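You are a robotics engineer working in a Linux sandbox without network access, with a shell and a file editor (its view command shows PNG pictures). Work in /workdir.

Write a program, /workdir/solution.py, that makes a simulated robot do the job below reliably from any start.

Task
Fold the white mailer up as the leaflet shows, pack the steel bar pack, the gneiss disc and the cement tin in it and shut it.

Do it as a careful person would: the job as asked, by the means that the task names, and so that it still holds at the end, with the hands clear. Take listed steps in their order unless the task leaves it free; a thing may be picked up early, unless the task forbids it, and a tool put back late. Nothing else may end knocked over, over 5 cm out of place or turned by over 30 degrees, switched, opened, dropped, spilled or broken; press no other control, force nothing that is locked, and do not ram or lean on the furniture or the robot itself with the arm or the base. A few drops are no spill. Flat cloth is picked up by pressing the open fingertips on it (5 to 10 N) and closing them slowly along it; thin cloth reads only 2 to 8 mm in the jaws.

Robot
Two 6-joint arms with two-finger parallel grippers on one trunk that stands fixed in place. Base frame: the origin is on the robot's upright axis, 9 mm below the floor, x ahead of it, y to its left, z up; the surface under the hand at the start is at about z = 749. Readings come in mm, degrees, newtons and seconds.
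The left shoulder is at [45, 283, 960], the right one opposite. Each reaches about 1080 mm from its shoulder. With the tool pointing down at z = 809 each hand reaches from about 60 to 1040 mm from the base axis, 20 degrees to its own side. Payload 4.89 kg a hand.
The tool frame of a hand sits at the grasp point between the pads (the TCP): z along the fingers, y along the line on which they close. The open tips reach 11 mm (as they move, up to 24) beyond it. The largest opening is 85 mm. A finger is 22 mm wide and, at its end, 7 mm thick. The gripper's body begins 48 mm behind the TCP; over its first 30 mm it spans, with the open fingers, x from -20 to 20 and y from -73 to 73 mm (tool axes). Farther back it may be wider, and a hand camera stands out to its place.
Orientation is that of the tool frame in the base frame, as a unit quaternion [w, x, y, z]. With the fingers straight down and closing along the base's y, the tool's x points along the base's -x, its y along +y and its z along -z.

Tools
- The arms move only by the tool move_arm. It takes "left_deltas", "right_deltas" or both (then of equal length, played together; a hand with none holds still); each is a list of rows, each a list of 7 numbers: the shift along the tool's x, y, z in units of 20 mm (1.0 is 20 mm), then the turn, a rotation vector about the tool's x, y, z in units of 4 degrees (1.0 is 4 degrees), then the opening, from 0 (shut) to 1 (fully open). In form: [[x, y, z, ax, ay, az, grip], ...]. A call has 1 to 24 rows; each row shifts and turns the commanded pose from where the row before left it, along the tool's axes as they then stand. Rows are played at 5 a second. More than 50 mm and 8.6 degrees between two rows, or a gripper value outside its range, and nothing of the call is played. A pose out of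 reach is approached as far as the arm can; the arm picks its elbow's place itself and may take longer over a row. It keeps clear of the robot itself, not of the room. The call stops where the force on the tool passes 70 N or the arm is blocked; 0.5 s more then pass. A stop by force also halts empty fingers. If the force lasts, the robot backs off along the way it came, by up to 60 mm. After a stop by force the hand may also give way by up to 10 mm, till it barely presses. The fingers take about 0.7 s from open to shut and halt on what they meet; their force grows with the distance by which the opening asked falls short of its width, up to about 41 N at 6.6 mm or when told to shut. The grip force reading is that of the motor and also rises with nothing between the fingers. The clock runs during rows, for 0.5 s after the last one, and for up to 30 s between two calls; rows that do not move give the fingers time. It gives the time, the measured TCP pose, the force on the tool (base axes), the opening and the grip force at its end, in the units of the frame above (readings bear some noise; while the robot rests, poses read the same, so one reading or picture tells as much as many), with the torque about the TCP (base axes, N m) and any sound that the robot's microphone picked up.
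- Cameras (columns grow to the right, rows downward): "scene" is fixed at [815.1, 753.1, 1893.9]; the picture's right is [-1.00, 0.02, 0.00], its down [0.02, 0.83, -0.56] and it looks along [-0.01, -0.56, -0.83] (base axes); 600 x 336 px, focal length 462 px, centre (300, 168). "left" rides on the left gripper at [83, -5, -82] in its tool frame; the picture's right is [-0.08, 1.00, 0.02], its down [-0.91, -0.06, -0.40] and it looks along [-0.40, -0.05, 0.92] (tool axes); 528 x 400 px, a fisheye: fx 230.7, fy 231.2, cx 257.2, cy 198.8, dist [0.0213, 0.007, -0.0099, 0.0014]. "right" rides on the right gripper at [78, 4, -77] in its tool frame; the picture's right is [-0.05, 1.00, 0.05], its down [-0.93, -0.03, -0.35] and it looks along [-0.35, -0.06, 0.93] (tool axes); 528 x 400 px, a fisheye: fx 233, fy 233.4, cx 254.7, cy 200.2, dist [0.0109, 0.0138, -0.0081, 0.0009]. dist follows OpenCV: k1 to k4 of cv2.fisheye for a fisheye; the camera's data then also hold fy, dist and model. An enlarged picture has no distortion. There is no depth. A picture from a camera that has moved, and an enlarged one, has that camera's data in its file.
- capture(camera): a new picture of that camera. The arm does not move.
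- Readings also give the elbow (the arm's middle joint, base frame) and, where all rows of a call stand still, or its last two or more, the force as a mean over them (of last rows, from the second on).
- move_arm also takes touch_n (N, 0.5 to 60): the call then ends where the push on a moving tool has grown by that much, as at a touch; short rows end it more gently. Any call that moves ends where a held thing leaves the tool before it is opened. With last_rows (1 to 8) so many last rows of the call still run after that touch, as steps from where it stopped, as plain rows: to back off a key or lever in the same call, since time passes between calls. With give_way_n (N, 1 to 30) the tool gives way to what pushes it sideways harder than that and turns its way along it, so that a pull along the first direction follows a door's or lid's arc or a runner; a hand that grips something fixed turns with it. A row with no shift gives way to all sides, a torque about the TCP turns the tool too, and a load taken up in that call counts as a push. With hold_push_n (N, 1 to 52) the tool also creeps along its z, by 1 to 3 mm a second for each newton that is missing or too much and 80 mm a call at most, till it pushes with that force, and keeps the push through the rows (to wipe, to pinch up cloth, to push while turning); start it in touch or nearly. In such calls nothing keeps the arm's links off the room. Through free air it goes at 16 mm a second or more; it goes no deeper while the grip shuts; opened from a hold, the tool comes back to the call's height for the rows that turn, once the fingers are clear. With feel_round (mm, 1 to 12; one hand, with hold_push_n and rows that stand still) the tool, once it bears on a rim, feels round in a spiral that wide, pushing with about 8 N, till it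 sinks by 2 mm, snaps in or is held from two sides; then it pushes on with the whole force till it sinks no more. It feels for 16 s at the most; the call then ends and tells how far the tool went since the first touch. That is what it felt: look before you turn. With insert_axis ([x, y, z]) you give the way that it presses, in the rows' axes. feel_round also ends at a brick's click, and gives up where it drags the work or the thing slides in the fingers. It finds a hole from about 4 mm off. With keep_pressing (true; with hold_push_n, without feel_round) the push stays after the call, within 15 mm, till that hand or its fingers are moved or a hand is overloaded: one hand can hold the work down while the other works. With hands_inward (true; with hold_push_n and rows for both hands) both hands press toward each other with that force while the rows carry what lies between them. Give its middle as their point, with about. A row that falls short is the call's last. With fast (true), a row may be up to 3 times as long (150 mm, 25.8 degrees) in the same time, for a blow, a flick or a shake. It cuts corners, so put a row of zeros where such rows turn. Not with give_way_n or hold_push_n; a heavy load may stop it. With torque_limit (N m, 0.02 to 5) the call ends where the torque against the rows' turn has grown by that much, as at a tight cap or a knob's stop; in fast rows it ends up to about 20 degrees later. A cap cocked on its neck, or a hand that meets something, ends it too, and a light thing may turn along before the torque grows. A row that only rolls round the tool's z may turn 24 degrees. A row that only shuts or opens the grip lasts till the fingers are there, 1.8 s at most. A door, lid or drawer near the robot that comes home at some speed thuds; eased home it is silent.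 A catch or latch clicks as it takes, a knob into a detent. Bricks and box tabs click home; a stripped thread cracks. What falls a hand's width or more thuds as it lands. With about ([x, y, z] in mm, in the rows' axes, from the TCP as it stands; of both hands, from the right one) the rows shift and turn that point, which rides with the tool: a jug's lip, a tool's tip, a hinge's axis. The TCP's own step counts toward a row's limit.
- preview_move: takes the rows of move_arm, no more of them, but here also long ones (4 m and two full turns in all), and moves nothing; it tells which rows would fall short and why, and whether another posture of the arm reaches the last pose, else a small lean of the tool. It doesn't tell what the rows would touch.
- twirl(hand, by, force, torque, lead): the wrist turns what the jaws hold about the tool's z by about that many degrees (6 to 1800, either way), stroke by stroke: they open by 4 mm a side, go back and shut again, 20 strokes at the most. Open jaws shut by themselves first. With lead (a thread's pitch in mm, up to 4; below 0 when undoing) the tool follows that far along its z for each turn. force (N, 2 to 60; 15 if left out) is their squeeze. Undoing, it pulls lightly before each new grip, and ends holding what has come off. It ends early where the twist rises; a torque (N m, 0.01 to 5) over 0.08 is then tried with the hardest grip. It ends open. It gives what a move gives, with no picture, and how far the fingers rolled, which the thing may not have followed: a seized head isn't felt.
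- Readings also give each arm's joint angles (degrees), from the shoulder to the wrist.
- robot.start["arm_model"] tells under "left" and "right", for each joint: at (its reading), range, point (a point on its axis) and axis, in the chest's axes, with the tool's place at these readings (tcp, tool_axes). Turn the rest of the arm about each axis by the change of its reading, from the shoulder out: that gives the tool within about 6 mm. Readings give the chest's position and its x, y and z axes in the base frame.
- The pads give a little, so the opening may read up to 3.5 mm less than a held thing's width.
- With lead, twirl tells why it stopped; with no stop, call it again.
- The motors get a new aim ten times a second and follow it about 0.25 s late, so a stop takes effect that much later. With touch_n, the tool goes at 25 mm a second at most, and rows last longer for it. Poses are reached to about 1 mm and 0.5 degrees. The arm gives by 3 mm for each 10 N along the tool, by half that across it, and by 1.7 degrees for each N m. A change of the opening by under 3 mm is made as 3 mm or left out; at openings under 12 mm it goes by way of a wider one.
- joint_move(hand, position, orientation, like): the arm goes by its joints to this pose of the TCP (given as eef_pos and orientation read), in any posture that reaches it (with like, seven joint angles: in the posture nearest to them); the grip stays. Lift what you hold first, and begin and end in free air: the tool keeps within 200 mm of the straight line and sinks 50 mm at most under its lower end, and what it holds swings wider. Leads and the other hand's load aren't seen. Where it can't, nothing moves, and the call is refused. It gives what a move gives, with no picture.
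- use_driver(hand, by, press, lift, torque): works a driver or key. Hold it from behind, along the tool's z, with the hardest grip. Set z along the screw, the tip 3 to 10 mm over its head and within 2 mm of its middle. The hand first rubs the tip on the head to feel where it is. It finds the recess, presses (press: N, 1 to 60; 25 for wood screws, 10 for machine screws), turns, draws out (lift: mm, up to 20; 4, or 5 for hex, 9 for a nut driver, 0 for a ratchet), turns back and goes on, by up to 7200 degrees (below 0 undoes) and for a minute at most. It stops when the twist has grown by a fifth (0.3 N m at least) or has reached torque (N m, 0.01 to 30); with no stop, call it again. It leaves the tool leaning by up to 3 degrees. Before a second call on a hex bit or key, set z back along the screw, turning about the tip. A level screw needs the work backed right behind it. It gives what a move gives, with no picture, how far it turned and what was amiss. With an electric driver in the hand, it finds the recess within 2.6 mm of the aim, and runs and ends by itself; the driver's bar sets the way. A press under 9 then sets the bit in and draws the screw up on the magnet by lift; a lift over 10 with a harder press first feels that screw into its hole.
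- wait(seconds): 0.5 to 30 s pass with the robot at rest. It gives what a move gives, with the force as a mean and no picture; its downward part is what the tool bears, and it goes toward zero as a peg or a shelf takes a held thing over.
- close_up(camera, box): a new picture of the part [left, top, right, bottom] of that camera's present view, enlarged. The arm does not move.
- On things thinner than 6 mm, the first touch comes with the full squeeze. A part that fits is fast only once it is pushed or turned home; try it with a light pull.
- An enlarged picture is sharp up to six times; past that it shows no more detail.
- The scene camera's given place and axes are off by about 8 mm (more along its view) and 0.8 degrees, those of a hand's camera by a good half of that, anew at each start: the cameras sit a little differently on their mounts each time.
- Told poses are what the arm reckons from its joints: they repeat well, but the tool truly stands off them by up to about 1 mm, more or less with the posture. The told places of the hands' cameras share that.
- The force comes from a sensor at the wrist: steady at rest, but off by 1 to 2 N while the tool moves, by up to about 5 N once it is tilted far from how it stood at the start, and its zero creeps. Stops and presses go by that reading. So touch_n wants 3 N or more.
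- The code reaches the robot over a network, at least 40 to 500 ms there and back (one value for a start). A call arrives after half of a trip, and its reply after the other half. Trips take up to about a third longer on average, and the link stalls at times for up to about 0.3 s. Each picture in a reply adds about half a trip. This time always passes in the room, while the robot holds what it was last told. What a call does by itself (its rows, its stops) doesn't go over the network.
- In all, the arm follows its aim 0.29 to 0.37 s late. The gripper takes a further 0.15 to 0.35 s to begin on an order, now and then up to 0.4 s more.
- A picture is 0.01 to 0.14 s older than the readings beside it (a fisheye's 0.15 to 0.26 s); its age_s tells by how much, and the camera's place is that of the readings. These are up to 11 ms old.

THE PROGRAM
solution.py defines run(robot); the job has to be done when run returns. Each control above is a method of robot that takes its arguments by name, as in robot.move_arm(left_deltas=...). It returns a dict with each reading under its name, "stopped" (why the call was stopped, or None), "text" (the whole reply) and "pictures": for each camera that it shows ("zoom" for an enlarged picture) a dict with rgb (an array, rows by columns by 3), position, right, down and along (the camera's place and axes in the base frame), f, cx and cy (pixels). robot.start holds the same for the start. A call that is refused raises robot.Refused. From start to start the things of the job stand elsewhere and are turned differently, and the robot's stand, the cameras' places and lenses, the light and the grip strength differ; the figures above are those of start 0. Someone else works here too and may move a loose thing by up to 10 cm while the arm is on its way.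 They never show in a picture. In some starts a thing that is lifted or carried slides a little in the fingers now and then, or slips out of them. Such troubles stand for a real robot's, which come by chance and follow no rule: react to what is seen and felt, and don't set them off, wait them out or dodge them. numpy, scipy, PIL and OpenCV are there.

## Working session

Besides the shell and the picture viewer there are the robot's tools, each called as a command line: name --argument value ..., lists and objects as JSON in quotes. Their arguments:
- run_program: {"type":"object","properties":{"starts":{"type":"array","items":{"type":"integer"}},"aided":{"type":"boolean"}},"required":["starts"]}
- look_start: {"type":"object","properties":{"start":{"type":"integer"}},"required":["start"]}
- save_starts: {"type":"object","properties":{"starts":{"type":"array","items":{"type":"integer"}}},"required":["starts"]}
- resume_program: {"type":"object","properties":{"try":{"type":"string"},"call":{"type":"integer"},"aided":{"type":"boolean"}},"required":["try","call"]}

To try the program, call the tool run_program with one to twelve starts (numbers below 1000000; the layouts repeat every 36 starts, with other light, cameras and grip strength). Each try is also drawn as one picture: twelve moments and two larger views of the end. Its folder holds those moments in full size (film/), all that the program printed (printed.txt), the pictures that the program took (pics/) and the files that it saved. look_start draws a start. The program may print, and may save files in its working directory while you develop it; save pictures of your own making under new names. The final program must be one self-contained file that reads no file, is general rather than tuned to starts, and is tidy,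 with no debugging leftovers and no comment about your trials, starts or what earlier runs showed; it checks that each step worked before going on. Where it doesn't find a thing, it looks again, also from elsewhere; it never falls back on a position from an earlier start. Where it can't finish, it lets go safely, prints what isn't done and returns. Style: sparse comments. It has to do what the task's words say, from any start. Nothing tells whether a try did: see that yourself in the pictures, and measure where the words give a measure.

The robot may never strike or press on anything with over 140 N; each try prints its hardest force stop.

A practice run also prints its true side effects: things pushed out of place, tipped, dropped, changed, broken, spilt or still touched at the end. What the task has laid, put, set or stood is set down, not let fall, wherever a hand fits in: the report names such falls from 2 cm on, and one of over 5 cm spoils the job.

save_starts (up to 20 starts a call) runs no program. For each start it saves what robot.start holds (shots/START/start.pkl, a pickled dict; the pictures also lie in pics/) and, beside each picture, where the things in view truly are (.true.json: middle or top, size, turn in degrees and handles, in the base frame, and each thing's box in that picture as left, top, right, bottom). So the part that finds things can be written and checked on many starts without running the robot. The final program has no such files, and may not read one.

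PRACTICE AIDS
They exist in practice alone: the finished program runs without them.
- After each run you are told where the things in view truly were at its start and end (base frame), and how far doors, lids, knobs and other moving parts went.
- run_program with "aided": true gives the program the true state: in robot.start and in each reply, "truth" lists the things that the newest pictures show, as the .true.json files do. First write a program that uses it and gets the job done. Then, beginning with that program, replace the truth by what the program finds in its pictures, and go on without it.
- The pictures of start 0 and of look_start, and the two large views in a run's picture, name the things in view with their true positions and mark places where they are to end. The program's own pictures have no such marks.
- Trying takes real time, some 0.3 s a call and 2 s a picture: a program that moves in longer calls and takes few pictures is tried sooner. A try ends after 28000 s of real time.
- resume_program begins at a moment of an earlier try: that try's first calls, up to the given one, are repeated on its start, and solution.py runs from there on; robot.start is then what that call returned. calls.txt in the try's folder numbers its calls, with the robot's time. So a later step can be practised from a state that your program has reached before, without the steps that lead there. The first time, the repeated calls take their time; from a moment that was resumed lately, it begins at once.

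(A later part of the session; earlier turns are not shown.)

```bash
cd /workdir && cat src/70_lid.py src/80_run.py
```

```text
    # ------------------------------------------------------------ the lid

    def above(self, side):
        return self.at((side * 200, -10, 260), (side * 20, -5), outward(side))

    def pinch_flap(self, side, back=90):
        pose = self.box @ flap_pose(side, 0, self.angles["back"] + 0.7 * self.angles["lid"])
        self.go(side, self.above(side), pose @ frame(-55 * Z), pose, opening=45)
        self.go(side, pose, opening=16, rest=2)
        self.pinch(side, self.box @ flap_pose(side, 0, back))
        self.trace("flap held")

    def leave_flap(self, side):
        self.arms.grip(side, 40)
        self.go(side, self.arms.aim[side] @ frame(-55 * Z), self.above(side))

    def fold_wing(self, side):
        def sweep(angle, r=42):
            return self.box @ wing_pose(side, angle, r)
        farthest = 164 if self.angles["wing", side] < 45 else 176
        self.pinch_flap(-side)
        self.go(side, frame(60 * Z) @ sweep(20, 110), sweep(-14, 85), sweep(-22), opening=0)
        self.go(side, *map(sweep, np.linspace(-10, farthest, 12)), speed=90)
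        self.trace("wing")
        self.arms.wait(6)
        self.go(side, sweep(140), sweep(100), sweep(70, 55), sweep(50, 110))
        self.leave_flap(-side)

    def hold_rim(self):
        def finger(x, z):
            return self.at((-x, 0, z), (-20, 0), outward(-1), corner=(-4, 0))
        self.go(-1, finger(165, 106), finger(105, 78), finger(105, 69), opening=0)
        self.arms.press(-1, 20)
        self.trace("rim held")

    def leave_rim(self):
        self.arms.let_up(-1)
        self.go(-1, self.nudged(-1, -60, 0, 30))

    def fold_flap(self):
        self.pinch_flap(1)
        self.hold_rim()
        self.go(1, *[self.box @ flap_pose(1, a) for a in np.linspace(10, 88, 8)])
        self.trace("flap")
        self.arms.wait(4)
        self.go(1, *[self.box @ flap_pose(1, a) for a in (75, 62, 50)])
        self.leave_flap(1)
        self.leave_rim()

    def crease_lid(self):
        """Bends the lid down once with the flap outside, after which it stays half shut."""
        def push(angle, gap=0):
            return self.box @ lid_pose(angle, gap)
        self.hold_rim()
        self.go(1, self.at((190, 100, 215), (10, 5), 0), frame(25 * Z) @ push(0, 25), push(0, 10), opening=0)
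        self.go(1, push(10), push(25), speed=80)
        if self.go(1, push(35), push(45), push(55), touch_n=8):
            raise Failed("a wing has caught on the rim")
        self.go(1, push(65), push(75), push(84), speed=80)
        self.trace("lid 84")
        self.arms.wait(4)
        self.go(1, push(70), push(55), push(40), frame(35 * Z) @ push(40), self.above(1))
        self.leave_rim()

    def shut_lid(self):
        """Curls the flap in behind the front wall with one finger, and presses the lid home with the other."""
        def rear_finger(y, z):
            return self.at((15, y, z), (0, 0), 0, STRADDLE, (0, -STRADDLE / 2))
        self.hold_rim()
        tucked = self.angles["lid"] > 70
        if tucked:
            self.go(1, self.above(1), rear_finger(0, 130), opening=STRADDLE)
        else:
            start = self.box @ tuck_pose(self.angles["lid"] - 2, self.angles["flap"], 49)
            self.go(1, self.above(1), frame(45 * Z) @ start, opening=STRADDLE)
            self.go(1, start, speed=100)
            self.trace("straddle")
            for stage in ((51, 73, 45), (52, 95, 42), (53, 116, 41), (62, 116, 40), (68, 111, 39)):
                self.go(1, self.box @ tuck_pose(*stage), speed=40)
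                self.trace("tuck %d %d" % stage[:2])
        self.go(1, rear_finger(0, 74), speed=40)
        self.trace("over")
        self.go(1, rear_finger(-35, 69), speed=40)
        self.trace("near")
        self.go(1, rear_finger(-40, 54), speed=10, touch_n=15 if tucked else 7)
        self.trace("home")
        self.arms.wait(5)
        self.go(1, self.nudged(1, 0, 0, 100))
        self.leave_rim()

    # ------------------------------------------------------------ checking and recovering

    def inspect(self, creases=(), shapes=None):
        """Withdraws the hands, and finds the mailer's place and these creases' angles, starting from the likeliest shape."""
        for stand in (self.aside, self.lookout):
            self.travel({side: stand(side) for side in HAND}, 0)
            views = self.look()
            edges, fits = [Edges(view) for view in views], []
            for shape in shapes or [self.angles]:
                loose = ["lid", "flap"] if shape["inner", -1] > 45 else carried_by("front") + carried_by("back")
                ranges = {name: shape[name] + vec(-12, 13) for name in loose} | dict.fromkeys(creases, (-12, 121))
                near, far = (fit_mailer(edges, T, shape, ranges) for T in (self.box, search_mailer(views, self.box, shape)))
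                fits.append(far if far[0] > near[0] + 0.03 else near)
                log("   fits %.2f %.2f" % (near[0], far[0]), {n: round(float(fits[-1][2][n])) for n in ranges})
            fit, box, angles = max(fits, key=lambda found: found[0])
            if fit > LEAST_FIT:
                self.box, self.angles = box, angles
                self.trace("inspected")
                return
        raise Failed("the mailer was lost from sight")

    def fetch(self):
        """Brings the mailer back if it has been moved, by its front wall or, before that is up, by its flap."""
        place = self.tray_place() if self.angles["outer", -1] > 45 else self.work_place()
        by_front = self.angles["front"] > 60
        if self.away_from(place) < (25 if by_front else 14) or self.angles["flap"] > 20:
            return
        log("!! fetch")
        if self.flat:
            return self.place_blank()
        held = {side: pinch_pose(side) if by_front else flap_pose(side, 0, self.angles["back"]) for side in HAND}
        side = max(HAND, key=lambda s: joint_room(s, np.array([self.box, place]) @ held[s]).min())
        self.pinch_front(side) if by_front else self.pinch_flap(side, self.angles["back"])
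        self.box = place
        self.go(side, self.arms.shifted(side, 4 * Z), frame(4 * Z) @ place @ held[side], place @ held[side], speed=60)
        self.leave_front(side) if by_front else self.leave_flap(side)
        self.inspect()

    def back_off(self):
        """Sets down or lets go of whatever the hands hold, and draws them back."""
        arms = self.arms
        for side in sorted(HAND, key=lambda s: s == arms.pressing):
            with contextlib.suppress(Failed):
                if arms.pressing == side:
                    arms.let_up(side)
                if arms.carrier == side:
                    arms.carrier = None
                    if arms.grip(side, 0) > 30:
                        self.go(side, arms.shifted(side, (self.box[2, 3] - arms.tip(side)[2]) * Z), touch_n=8)
                if arms.opening[side] < arms.width(side) - 1.5:
                    arms.grip(side, min(arms.width(side) + 14, FULL_OPENING))
                if arms.tip(side)[2] < arms.low + 160:
                    self.go(side, arms.aim[side] @ frame(-85 * Z), speed=80)

    def fold(self, action, creases, least, usual, others=()):
        """Repeats an action until the creases are seen to stay bent. The others reach the usual angle along with them."""
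        trouble = "the card did not stay folded"
        for _ in range(3):
            shapes = [self.angles | dict.fromkeys([*creases, *others], usual)]
            try:
                self.fetch()
                action()
            except Failed as error:
                log("!! failed:", error)
                trouble = error
                shapes.append(self.angles)
                self.back_off()
            self.inspect(creases, shapes)
            if all(self.angles[name] >= least for name in creases):
                return
            log("!! not folded")
        raise Failed(trouble)

    def steps(self):
        def fold(*args):
            return partial(self.fold, *args)
        yield "finding the mailer and the things", self.survey
        yield "laying the blank at the table's edge", self.place_blank
        yield "raising the back wall", fold(self.raise_back, ["back"], 70, 82)
        yield "raising the front wall", fold(self.raise_front, ["front"], 70, 85)
        for s in (-1, 1):
            yield f"folding the {HAND[s]} ears in", fold(partial(self.fold_ears, s), [("front ear", s), ("back ear", s)], 78, 91)
        for s in (-1, 1):
            square = ["front", "back"] + [(name, s) for name in ("front ear", "back ear", "top", "inner")]
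            yield f"rolling the {HAND[s]} wall over", fold(partial(self.roll_side, s), [("outer", s)], 82, 90, square)
            yield "pressing its tabs home", partial(self.tamp, *{s, -1})
        for name in (PACK, DISC, TIN):
            yield f"packing the {name}", partial(self.pack, name)
        for s in HAND:
            yield f"folding the {HAND[s]} wing", fold(partial(self.fold_wing, s), [("wing", s)], 89, 95)
        yield "folding the flap", fold(self.fold_flap, ["flap"], 38, 49)
        yield "creasing the lid", fold(self.crease_lid, ["lid"], 38, 49)
        yield "shutting the lid", fold(self.shut_lid, ["lid"], 86, 90, ["flap"])


def run(robot):
    job = Job(robot)
    steps = list(job.steps())
    for number, (_, step) in enumerate(steps):
        try:
            step()
        except (Failed, robot.Refused) as error:
            job.back_off()
            print(f"Stopped: {error}. Not done:", "; ".join(name for name, _ in steps[number:]))
            return
    print("The mailer is folded, packed and shut.")
```

```bash
cd /workdir && cat src/10_geom.py src/20_arms.py src/34_shape.py src/39_poses.py
```

```text
"""Folds the white mailer as its leaflet shows, packs three things in it and shuts it.

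Lengths are in mm, angles in degrees. The box frame lies on the table under the middle of
the mailer's floor: x to its right, y toward the lid, z up. A side is +1 (right) or -1 (left).
"""
import contextlib
import itertools
import re
from functools import partial

import cv2
import numpy as np
from scipy import ndimage
from scipy.optimize import least_squares
from scipy.spatial.transform import Rotation

X, Y, Z = np.eye(3)
HAND = {1: "right", -1: "left"}


class Failed(Exception):
    """A step did not work."""


def vec(*values):
    return np.array(values, float)


def unit(v):
    v = np.asarray(v, float)
    return v / np.linalg.norm(v, axis=-1, keepdims=True)


def sin(degrees):
    return np.sin(np.radians(degrees))


def cos(degrees):
    return np.cos(np.radians(degrees))


def bearing(v):
    return np.degrees(np.arctan2(v[..., 1], v[..., 0]))


def wrap(degrees):
    return (degrees + 180) % 360 - 180


def turn(axis, degrees):
    return Rotation.from_rotvec(np.asarray(axis) * np.radians(degrees)).as_matrix()


def frame(origin, axes=np.eye(3)):
    T = np.eye(4)
    T[:3, :3], T[:3, 3] = axes, origin
    return T


def flat_frame(x, y, z, yaw):
    return frame((x, y, z), turn(Z, yaw))


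def apply(T, points):
    return np.asarray(points, float) @ T[:3, :3].T + T[:3, 3]


# ---------------------------------------------------------------- the mailer's die cut

CARD = 3.0
HALF_DEPTH = 61.5
EAR_X, SIDE_X, TOP_X, INNER_X, END_X = 100.0, 103.3, 166.2, 173.1, 233.0
LID_Y, FLAP_Y, END_Y, WING_X = 124.5, 244.0, 301.0, 91.7
HEIGHT = 64.5
BLANK_MIDDLE = vec(0, 60, 0)


def die_cut():
    """Each panel's parent, a point of its crease, the crease's axis and its flat outline."""
    def both(half):
        return half + [(-x, y) for x, y in half[::-1]]

    d = HALF_DEPTH
    panels = {
        "floor": (None, (0, 0), X, both([(SIDE_X, -d), (SIDE_X, d)])),
        "front": ("floor", (0, -d), -X, both([(0.1, -113.7), (5.3, -115.1), (9.1, -119), (10.5, -124.2),
                                              (EAR_X, -124.2), (EAR_X, -d)])),
        "back": ("floor", (0, d), X, both([(EAR_X, d), (EAR_X, LID_Y)])),
        "lid": ("back", (0, LID_Y), X, both([(WING_X, LID_Y), (WING_X, FLAP_Y)])),
        "flap": ("lid", (0, FLAP_Y), X, both([(86.5, FLAP_Y), (86.5, 279), (83.6, 290), (75.5, 298), (64.5, END_Y)])),
    }
    ear = [(EAR_X, 64.6), (152.3, 64.6), (156.3, 68.5), (156.3, 106), (131.6, 120), (EAR_X, 122.2)]
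    wing = [(WING_X, 128), (100, 129), (120, 143), (133, 159), (144.8, 179), (144.8, 220), (WING_X, 238.5)]
    for s in HAND:
        for name, parent, x, outline in (
                ("front ear", "front", EAR_X, [(x, -y) for x, y in ear[::-1]]),
                ("back ear", "back", EAR_X, ear),
                ("wing", "lid", WING_X, wing),
                ("outer", "floor", SIDE_X, [(SIDE_X, -63), (TOP_X, -63), (TOP_X, 63), (SIDE_X, 63)]),
                ("top", ("outer", s), TOP_X, [(TOP_X, -59), (INNER_X, -58.7), (INNER_X, 58.7), (TOP_X, 59)]),
                ("inner", ("top", s), INNER_X, [(INNER_X, -58.7), (END_X, -55.5), (END_X, 55.5), (INNER_X, 58.7)])):
            panels[name, s] = (parent, (s * x, 0), -s * Y, [(s * u, v) for u, v in outline[::s]])
    return panels


PANELS = die_cut()


def panel_frames(angles):
    """What takes each flat panel to its place in the box frame, at these crease angles."""
    frames = {None: np.eye(4)}
    for name, (parent, crease, axis, _) in PANELS.items():
        R, pivot = turn(axis, angles.get(name, 0.0)), vec(*crease, CARD / 2)
        frames[name] = frames[parent] @ frame(pivot - R @ pivot, R)
    return frames


def outside(name, angles, u, v):
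    """Where the point (u, v) of a flat panel's underside is at these crease angles."""
    return apply(panel_frames(angles)[name], (u, v, 0))


# ---------------------------------------------------------------- the arms

FULL_OPENING = 85.0
PAD = 7.0
SINKING_SPEED = 55
PLATE_X = 175.0
SHOULDER = vec(60, 420, 960)


def tip_length(opening):
    """How far the fingertips reach beyond the TCP."""
    return np.sqrt(57.5 ** 2 - (opening / 2 - 5.5) ** 2) - 33.2


def hand_axes(lean=(0, 0), camera=-90):
    """Tool axes with the wrist leaning by so many degrees toward +x and +y, the camera at that bearing."""
    down = np.array([[1, 0, 0], [0, -1, 0], [0, 0, -1.0]])
    return turn(vec(-lean[1], lean[0], 0), 1) @ turn(Z, camera) @ down


def hand_pose(tip, lean=(0, 0), camera=-90, opening=0.0, corner=(0, 0)):
    """The TCP's pose that puts the fingertips' middle, or a point that far from it in tool x and y, at tip."""
    R = hand_axes(lean, camera)
    return frame(vec(*tip) - R @ vec(*corner, tip_length(opening)), R)


def mirrored(side, pose):
    """A pose of the right hand in the box frame, or its mirror image for the left hand."""
    return np.diag([side, 1, 1, 1]) @ pose @ np.diag([1, side, 1, 1])


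def lean_and_roll(T):
    """A hand's lean, and how far its camera is turned from facing the robot."""
    up = -T[:3, 2]
    lean = np.degrees(np.arccos(np.clip(up[2], -1, 1))) * up[:2] / (np.hypot(*up[:2]) + 1e-9)
    return vec(*lean, wrap(bearing(turn(vec(-lean[1], lean[0], 0), -1) @ T[:3, 0]) - 180))


def wrist_posture(side, T):
    """Mirrored to a left arm and seen from its shoulder: the wrist's centre, the way its link points and the arm's heading."""
    z = T[..., :3, 2] * (1, -side, 1)
    wrist = T[..., :3, 3] * (1, -side, 1) - 242.1 * z - SHOULDER
    span = np.maximum(np.hypot(wrist[..., 0], wrist[..., 1]), 134.0)
    heading = bearing(wrist) + np.degrees(np.arcsin(133.9 / span))
    out = np.stack([cos(heading), sin(heading), 0 * heading], -1)
    return wrist, unit(np.cross(z, np.cross(Z, out))), out


def wrist_balls(side, T):
    """The centres and radii of balls that enclose the wrist and the forearm's end."""
    wrist, link, out = wrist_posture(side, T)
    across = np.cross(Z, out)
    end = wrist - 100 * link + 127 * across
    centres = ([wrist - way * link for way in (0, 60, 120)] + [end + way * across for way in (-65, 0, 40)]
               + [end + way * (0.3 * Z - out) for way in (70, 140, 210)])
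    return (np.stack(centres, -2) + SHOULDER) * (1, -side, 1), vec(45, 45, 45, 50, 60, 45, 48, 48, 48)


def joint_room(side, T):
    """About how many degrees the arm keeps from its joint limits, singular postures, mounting plate and other shoulder."""
    wrist, link, out = wrist_posture(side, T)
    z, x = T[..., :3, 2] * (1, -side, 1), T[..., :3, 0] * (1, -side, 1)
    across, end = np.cross(Z, out), wrist - 100 * link
    r, h = (end * out).sum(-1), end[..., 2]
    elbow = np.degrees(np.arccos(np.clip((r * r + h * h - 425 ** 2 - 392.3 ** 2) / (2 * 425 * 392.3), -1, 1)))
    shoulder = np.degrees(np.arctan2(r, h) - np.arctan2(392.3 * sin(elbow), 425 + 392.3 * cos(elbow)))
    pitch = shoulder + elbow + np.degrees(np.arctan2(link[..., 2], (link * out).sum(-1)))
    swing = np.degrees(np.arccos(np.abs((z * across).sum(-1))))
    roll = np.degrees(np.arccos(np.clip(-(x * link).sum(-1), -1, 1)))
    plate = np.linalg.norm(np.maximum((end - 20 * link)[..., ::2] - (115, -163), 0), axis=-1) - 45
    other = np.linalg.norm(wrist[..., :2] + (0, 840), axis=-1) - 283 - 0.45 * np.minimum(wrist[..., 2], 100)
    return np.minimum.reduce([elbow - 15, 160 - elbow, 112 - shoulder, 273 - pitch, swing - 10, 175 - roll, plate / 2, other / 3])


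def leanings(side, tip, camera=180):
    """Poses with the shut fingers at a point, leaning more and more toward the shoulder."""
    toward = unit(vec(60, -420 * side) - tip[:2])
    return (hand_pose(tip, lean * toward, camera) for lean in range(0, 37, 3))


def first_in_reach(side, poses):
    return next((pose for pose in poses if joint_room(side, pose) > 8), None)


def within_reach(side, pose):
    """The pose, with the wrist leaning further toward the shoulder if the arm needs that."""
    axis = unit(np.cross(Z, SHOULDER * (1, -side, 1) - pose[:3, 3]))
    poses = np.array([frame(pose[:3, 3], turn(axis, lean) @ pose[:3, :3]) for lean in range(0, 26, 5)])
    return poses[np.minimum(joint_room(side, poses), 8).argmax()]


class Arms:
    """Turns paths of poses in the base frame into move_arm calls."""

    def __init__(self, robot):
        self.robot, self.reading = robot, robot.start
        self.aim = {s: self.pose(s) for s in HAND}
        self.opening = {s: min(self.width(s), FULL_OPENING) for s in HAND}
        self.heard, self.carrier, self.pressing = "", None, None
        self.low = 850.0

    def pose(self, side):
        w, x, y, z = self.reading[HAND[side] + "_orientation"]
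        return frame(self.reading[HAND[side] + "_eef_pos"], Rotation.from_quat([x, y, z, w]).as_matrix())

    def width(self, side):
        return self.reading[HAND[side] + "_grip_width"]

    def force(self, side):
        return vec(*self.reading[HAND[side] + "_wrist_force"])

    def tip(self, side):
        return apply(self.pose(side), (0, 0, tip_length(self.width(side))))

    def shifted(self, side, shift):
        return frame(shift) @ self.aim[side]

    def note(self, reading):
        self.reading = reading
        self.heard += " ".join(line for line in reading["text"].splitlines() if "sound" in line or "heard" in line)

    def wait(self, seconds):
        self.note(self.robot.wait(seconds=seconds))

    def rows(self, paths, speed):
        """Evenly timed poses along the paths, one list for each hand."""
        count = max(map(len, paths.values()))
        keys = {}
        for s, path in paths.items():
            poses = [self.aim[s], *path] + [path[-1]] * (count - len(path))
            keys[s] = np.array([[*T[:3, 3], *lean_and_roll(T)] for T in poses])
        costs = []
        for key in keys.values():
            step = np.diff(key, axis=0)
            costs += [np.linalg.norm(step[:, :3], axis=1) * 5 / speed, (np.linalg.norm(step[:, 3:5], axis=1) + abs(step[:, 5])) / 8,
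                      -step[:, 2] * (key[1:, 2] < self.low) * 5 / SINKING_SPEED]
        clock = np.r_[0, np.cumsum(np.max(costs, axis=0) + 1e-6)]
        ticks = np.linspace(0, clock[-1], int(np.ceil(clock[-1])) + 1)[1:]
        spaced = {s: np.array([np.interp(ticks, clock, column) for column in k.T]).T for s, k in keys.items()}
        return {s: [frame(k[:3], hand_axes(k[3:5], k[5] + 180)) for k in rows] for s, rows in spaced.items()}

    def move(self, paths, speed=200, opening=None, rest=0, **options):
        """Follows a path with each hand given. Returns whether a touch ended the move."""
        poses = {s: path + path[-1:] * rest for s, path in self.rows(paths, speed).items()}
        if opening is not None:
            self.opening.update({s: opening for s in paths})
        done = 0
        while done < len(next(iter(poses.values()))):
            deltas = {s: [self.row_to(s, T) for T in path[done:done + 24]] for s, path in poses.items()}
            stopped = self.send(deltas, options)
            if not stopped:
                done += 24
            elif "as was asked" in stopped:
                return True
            elif "left the tool" not in stopped:
                raise Failed("a move was " + stopped)
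            elif self.carrier:
                raise Failed("a thing slipped from the fingers")
            else:
                done += int(re.search(r"\d+|$", stopped).group() or 1)
        return False

    def send(self, deltas, options):
        """Plays rows and tells why they ended early. Where the robot has reset its aims, so does this."""
        try:
            self.note(self.robot.move_arm(**{HAND[s] + "_deltas": rows for s, rows in deltas.items()}, **options))
            stopped, short = self.reading["stopped"], "out of reach" in self.reading["text"]
        except self.robot.Refused as refusal:
            stopped, short = f"refused: {refusal}", False
        missed = max(np.linalg.norm((self.aim[s] - self.pose(s))[:3, 3]) for s in deltas)
        if stopped or short or "hold_push_n" in options:
            self.aim.update({s: self.pose(s) for s in (HAND if stopped else deltas)})
        return stopped or ("out of reach" if short and missed > 9 else None)

    def come_to_rest(self):
        """In free air: lets the hands settle, and corrects any drift of the aims from the robot's own."""
        self.wait(0.5)
        for s in HAND:
            if np.linalg.norm((self.aim[s] - self.pose(s))[:3, 3]) > 1.8:
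                self.aim[s] = frame(self.pose(s)[:3, 3], self.aim[s][:3, :3])

    def row_to(self, side, T):
        step, self.aim[side] = np.linalg.inv(self.aim[side]) @ T, T
        spin = Rotation.from_matrix(step[:3, :3]).as_rotvec(degrees=True)
        return np.r_[step[:3, 3] / 20, spin / 4, self.opening[side] / FULL_OPENING].tolist()

    def grip(self, side, opening):
        self.move({side: [self.aim[side]]}, opening=opening)
        return self.width(side)

    def press(self, side, newtons):
        """Presses straight down, and goes on doing so until this hand is moved again."""
        down = self.aim[side][:3, :3].T @ -Z
        self.pressing = side
        for _ in range(3):
            self.move({side: [self.aim[side]]}, rest=4, hold_push_n=newtons, keep_pressing=True, insert_axis=down.tolist())
            if self.force(side)[2] > 0.7 * newtons:
                return
        raise Failed("a hand could not hold the mailer down")

    def let_up(self, side):
        """Ends a press, which has left the commanded pose deeper than the hand."""
        self.pressing = None
        self.move({side: [self.shifted(side, 28 * Z)]})
        self.aim[side] = self.pose(side)


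# ---------------------------------------------------------------- the half-folded mailer

LEAST_FIT = 0.35


def rim_of(outline, heights, spacing=6.0):
    """Points round an outline at these heights, each with the direction of the rim there."""
    samples = []
    for a, b in zip(np.array(outline), np.roll(outline, -1, 0)):
        count = max(round(np.linalg.norm(b - a) / spacing), 1)
        samples += [(*(a + (b - a) * (i + 0.5) / count), z, *unit(b - a), 0) for i in range(count) for z in heights]
    return np.reshape(samples, (-1, 2, 3))


def on_crease(name, points):
    _, crease, axis, outline = PANELS[name]
    near = [cv2.pointPolygonTest(np.float32(outline), tuple(p[:2]), True) > -1 for p in points]
    return near & (abs((points - vec(*crease, 0)) @ np.cross(axis, Z)) < 1)


RIMS = {name: rim_of(panel[3], (0, CARD)) for name, panel in PANELS.items()}
CREASES = {name: {other: on_crease(other, rim[:, 0]) for other, panel in PANELS.items() if panel[0] and name in (other, panel[0])}
           for name, rim in RIMS.items()}
PANEL_MASKS = {name: cv2.fillPoly(np.zeros((1300, 1300), np.uint8), [np.int32(np.round(np.multiply(panel[3], 2))) + 650], 1) > 0
               for name, panel in PANELS.items()}


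def carried_by(name):
    """A panel and all those that hang on it."""
    return [name] + [below for child, panel in PANELS.items() if panel[0] == name for below in carried_by(child)]


def rims_in_sight(eye, angles, names):
    """The cut edges and bent creases of these panels that no panel hides from a point in the box frame."""
    frames, rims = panel_frames(angles), []
    for name in names:
        flat = np.any([points & (abs(angles[other]) < 25) for other, points in CREASES[name].items()], axis=0)
        rims.append(RIMS[name][~flat] @ frames[name][:3, :3].T + [frames[name][:3, 3], 0 * Z])
    rims = np.concatenate(rims)
    for name, mask in PANEL_MASKS.items():
        unfold = np.linalg.inv(frames[name])
        points = apply(unfold, rims[:, 0])
        rays = unit(apply(unfold, eye) - points)
        way = (vec(0, CARD)[:, None] - points[:, 2]) / (rays[:, 2] + 1e-9)
        at = np.int32(np.clip(2 * (points + way[..., None] * rays) + 650.5, 0, 1299))
        rims = rims[~((way > 1) & mask[at[..., 1], at[..., 0]]).any(0)]
    return rims


def places_around(T, xs, ys, yaws):
    shifts = np.array([frame((x, y, 0)) for x in xs for y in ys])
    return (T @ shifts[:, None] @ np.array([flat_frame(0, 0, 0, yaw) for yaw in yaws])).reshape(-1, 4, 4)


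class Edges:
    """The edges that a view shows, blurred by so many pixels."""

    def __init__(self, view, blur=0.9):
        layers = (blurred(brightness(view.rgb), blur), 3 * blurred(greenness(view.rgb), blur + 0.5))
        self.view, self.slopes = view, np.float32(np.stack([np.gradient(layer, axis=axis) for axis in (1, 0) for layer in layers], -1) * blur)

    def evidence(self, places, rims):
        """For rims laid in each place: above 0 at each point where an edge runs along them, NaN where unseen."""
        points, ways = (rims[:, k] @ places[:, :3, :3].transpose(0, 2, 1) for k in (0, 1))
        points += places[:, None, :3, 3]
        at = self.view.pixels(points)
        dx, dy = np.moveaxis(unit(self.view.pixels(points + ways) - at + 1e-9), -1, 0)[..., None]
        slope = cv2.remap(self.slopes, np.float32(at), None, cv2.INTER_LINEAR, borderValue=(np.nan,) * 4)
        across, along = (np.linalg.norm(slope[..., :2] * a + slope[..., 2:] * b, axis=-1) for a, b in ((dy, -dx), (dx, dy)))
        return np.log1p(np.minimum(across / (along + 0.015), 12)) - 0.8

    def of_mailer(self, places, angles, names=PANELS, stride=1):
        eye = apply(np.linalg.inv(places[len(places) // 2]), self.view.pose()[:3, 3])
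        rims = rims_in_sight(eye, angles, names)[::stride]
        return self.evidence(places, rims) if len(rims) else np.zeros((len(places), 0))


def support(edges, *args, **kwargs):
    return sum(np.nansum(e.of_mailer(*args, **kwargs), -1) for e in edges)


def fit_mailer(edges, T, angles, ranges):
    """The box frame and those crease angles that have a range, fitted to the edges; first how well they fit."""
    expected, angles = angles, dict(angles)

    def merit(name, angle):
        score = support(edges, T[None], {**angles, name: angle}, carried_by(name))[0]
        return max(score, score * 2) if abs(angle - expected[name]) < 16 else score
    for reaches in ((8, 4, 2), (2, 1)):
        for steps in (np.linspace(-reach, reach, 5) for reach in reaches):
            places = places_around(T, steps, steps, steps / 2)
            T = places[support(edges, places, angles).argmax()]
        for name in (name for name in PANELS if name in ranges):
            trials = np.arange(*ranges[name], 3) if reaches[0] > 2 else angles[name] + np.arange(-3, 4)
            angles[name] = max(trials, key=partial(merit, name))
    evidence = np.concatenate([e.of_mailer(T[None], angles)[0] for e in edges])
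    return np.nansum(evidence) / max(np.isfinite(evidence).sum(), len(evidence) / 2), T, angles


def search_mailer(views, T, angles):
    """Where, far and wide around a frame, the mailer with these crease angles fits best."""
    edges, steps = [Edges(view, 2.5) for view in views], np.arange(-126, 127, 7)
    turned = [places_around(T, steps, steps, [yaw]) for yaw in range(-45, 46, 5)]
    scores = [support(edges, places, angles, stride=7) for places in turned]
    return np.concatenate(turned)[np.argmax(scores)]


def find_in_tray(thing, view, box, others):
    """The thing's place in the tray, or None. The grey disc is told from the card by the round edge of its top."""
    floor = box @ frame(CARD * Z)
    if thing.name != DISC:
        found = find_thing(thing.name, [view], grid(floor, (-150, 151), (-120, 121), 3.0), others)
        inside = found and (abs(apply(np.linalg.inv(box), found.middle)[:2]) < (85, 50)).all()
        return found.place if inside else None
    rim = rim_of([thing.width / 2 * vec(cos(a), sin(a)) for a in range(0, 360, 8)], [THING_HEIGHT])
    places = places_around(floor, *(np.arange(thing.width / 2 - wall, wall - thing.width / 2) for wall in (96, 61)), [-90])
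    for other in others:
        places = places[np.linalg.norm(places[:, :3, 3] - other.middle, axis=1) > 40]
    scores = np.nansum(Edges(view, 1.2).evidence(places, rim), -1) / len(rim)
    log("   in tray", round(scores.max(), 2))
    return places[scores.argmax()] if scores.max() > 0.18 else None


# ---------------------------------------------------------------- hand poses in the box frame

PACKING_LEAN = 15
STRADDLE = 70


def outward(side):
    """The bearing that keeps a hand's camera on its own side."""
    return 90 - 90 * side


def back_pose(side, angle, r, x, lean, gap):
    """The shut fingers, a gap under the back wall and lid at r from the wall's crease."""
    point = outside("back", {"back": angle}, x, HALF_DEPTH + r) + gap * vec(0, sin(angle), -cos(angle))
    return mirrored(side, hand_pose(point, lean, np.interp(angle, (20, 80), (25, 0))))


def floor_pose(z):
    """The open fingers on the floor, with the hand low enough for the lid to swing over it."""
    return hand_pose((0, -36, z), (0, -50), opening=FULL_OPENING, corner=(11, 0))


def prop_pose(angle):
    """The right hand's shut fingers behind the top of the flap, with the back wall at that angle."""
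    return hand_pose(outside("back", {"back": angle}, 50, END_Y - 18), (25, 0.6 * (90 - angle)), 0, corner=(0, 13))


def front_pose(side, angle, r):
    """The shut fingers under the front wall, r from its crease: first their back, later their tips."""
    point = outside("front", {"front": angle}, side * 40, -HALF_DEPTH - r)
    lean = (side * 12, np.interp(angle, (70, 120), (-22, -30)))
    thickness, depth = np.interp(angle, (100, 125), (13, PAD)), np.interp(angle, (60, 75, 100, 125), (20, 6, 6, 0))
    return hand_pose(point, lean, outward(side), corner=(0, -side * thickness)) @ frame(depth * Z)


def ear_pose(side, end, angle, r):
    """The shut fingers behind an ear. At the back the hand starts out leaning, to pass under the lid's wing."""
    x = EAR_X + r * cos(angle) + 13 * sin(angle)
    y = HALF_DEPTH + 2 - r * sin(angle) + 13 * cos(angle)
    ducked = np.interp(angle, (20, 100), (1, 0)) * (end > 0)
    lean = (side * (20 + 15 * ducked), -8 * (end > 0) - 10 * ducked)
    return hand_pose((side * x, end * y + 8 * ducked, 20), lean, side * 60 * ducked - 90)


def side_pose(side, angle, r):
    """The back of the shut fingers under the edge of a side panel."""
    point = outside(("outer", side), {("outer", side): angle}, side * (SIDE_X + r), 0)
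    lean = side * vec(np.interp(angle, (20, 80), (30, 15)), np.interp(angle, (20, 80), (14, 0)))
    return hand_pose(point, lean, corner=(0, side * 13)) @ frame(25 * Z)


def wing_pose(side, angle, r):
    gap = np.interp(angle, (120, 170), (14, 9))
    tip = (side * (WING_X + r * cos(angle) + gap * sin(angle)), HALF_DEPTH - r * sin(angle) + gap * cos(angle), 140)
    lean = (side * np.interp(angle, (0, 90, 170), (20, 28, 20)), np.interp(angle, (100, 160), (-10, -35)))
    return hand_pose(tip, lean, outward(side))


def flap_pose(side, angle=0, back=90):
    """The fingers on both faces of the flap, with the lid in line with the back wall."""
    upright = hand_pose((side * 40, HALF_DEPTH, 214), (side * 25, 0), outward(side))
    return panel_frames({"back": back, "flap": angle})["flap"] @ np.linalg.inv(panel_frames({"back": 90})["flap"]) @ upright


def pinch_pose(side, y=-HALF_DEPTH, z=41):
    """The fingers on both faces of the front wall."""
    return hand_pose((side * 50, y, z), (side * 25, 0), outward(side))


def tray_pose(x, y, z, spin=0):
    """The shut fingers in the tray, leaning clear of the lid and the side walls."""
    return hand_pose((x, y, z), (np.interp(x, (-72, -25, 25, 72), (17, 0, 0, -17)), -PACKING_LEAN), spin - 90)


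def lid_pose(angle, gap):
    """The right hand's shut fingers, a gap behind the lid."""
    point = outside("lid", {"back": 90, "lid": angle}, 15, LID_Y + 100) + gap * vec(0, cos(angle), sin(angle))
    return hand_pose(point, (10, np.interp(angle, (0, 40), (12, 0))), 0, corner=(0, np.interp(angle, (20, 60), (12, PAD))))


def tuck_pose(lid, flap, r):
    """One of the right hand's open fingers on the flap, r from its crease, and the other on the lid."""
    angles = {"back": 90, "lid": lid, "flap": flap}
    behind = np.sqrt(STRADDLE ** 2 - (r * sin(flap)) ** 2) - r * cos(flap) - CARD
    front, rear = outside("flap", angles, 15, FLAP_Y + r), outside("lid", angles, 15, FLAP_Y - behind)
    return hand_pose(front, (0, -bearing((rear - front)[1:])), 0, STRADDLE, (0, STRADDLE / 2))


def least_room(places, poses):
    return np.min([joint_room(side, places @ pose) for side, pose in poses], axis=0)


def back_room(side, places):
    """The joints' room, with the box frame at these places, if this hand raises the back wall."""
    return least_room(places, [(side, back_pose(side, 114, 52, 0, (0, 30), 7)), (side, back_pose(side, 16, 230, 110, (53, 16), 25)),
                               (-side, floor_pose(20)), (-side, floor_pose(-6))])


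def front_room(side, places):
    knuckle = places @ vec(side * 55 + 20, -208, 0, 1)
    return np.minimum(joint_room(side, places @ front_pose(side, 0, 72)), knuckle[..., 0] - PLATE_X)


def blank_room(places):
    """The joints' least room while the walls and ears are folded."""
    ears = [(s, ear_pose(s, *pose)) for s in HAND for pose in ((1, -28, 88), (-1, -28, 88), (1, 0, 105))]
    return np.min([least_room(places, ears)] + [np.maximum(room(1, places), room(-1, places)) for room in (back_room, front_room)], axis=0)


def tray_gap(places, centres, radii):
    """How far balls stay from the tray, its upright lid and its spread wings, at each of these places."""
    centres = (centres - places[..., None, :3, 3]) @ places[..., :3, :3]
    blocks = (((0, 0, 0), (105, 64, 66)), ((0, 62, 150), (87, 3, 91)), ((0, 62, 124), (145, 3, 56)))
    return np.min([np.linalg.norm(np.maximum(abs(centres - middle) - half, 0), axis=-1) - radii for middle, half in blocks], axis=(0, -1))


def off_tray(side, box, poses):
    """How far the gripper, its camera and the wrist stay from the tray in these poses."""
    balls = vec((0, 35, 5, 12), (0, -35, 5, 12), (0, 50, -50, 25), (0, -50, -50, 25), (83, 0, -82, 28), (-8, 0, -100, 48), (0, 0, -180, 45))
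    gripper = np.array([apply(pose, balls[:, :3]) for pose in poses])
    return min(tray_gap(box, gripper, balls[:, 3]).min(), tray_gap(box, *wrist_balls(side, poses)).min())


def beside_tray(side, box, pose):
    x, y, _ = apply(np.linalg.inv(box), pose[:3, 3])
    return frame(box[:3, :2] @ (side * max(265 - side * x, 0), min(200 - y, 0))) @ pose


def tray_room(places):
    """The arms' least room from the side walls on."""
    poses = [(1, flap_pose(1, 88)), (1, prop_pose(60)), (-1, tray_pose(70, 4, 9))] + [
        (s, pose) for s in HAND for pose in (side_pose(s, 14, 150), wing_pose(s, -14, 85), flap_pose(s) @ frame(-55 * Z), flap_pose(s))]
    return np.minimum(least_room(places, poses), tray_gap(places, *wrist_balls(1, places @ tray_pose(12, 28, 5))))
```

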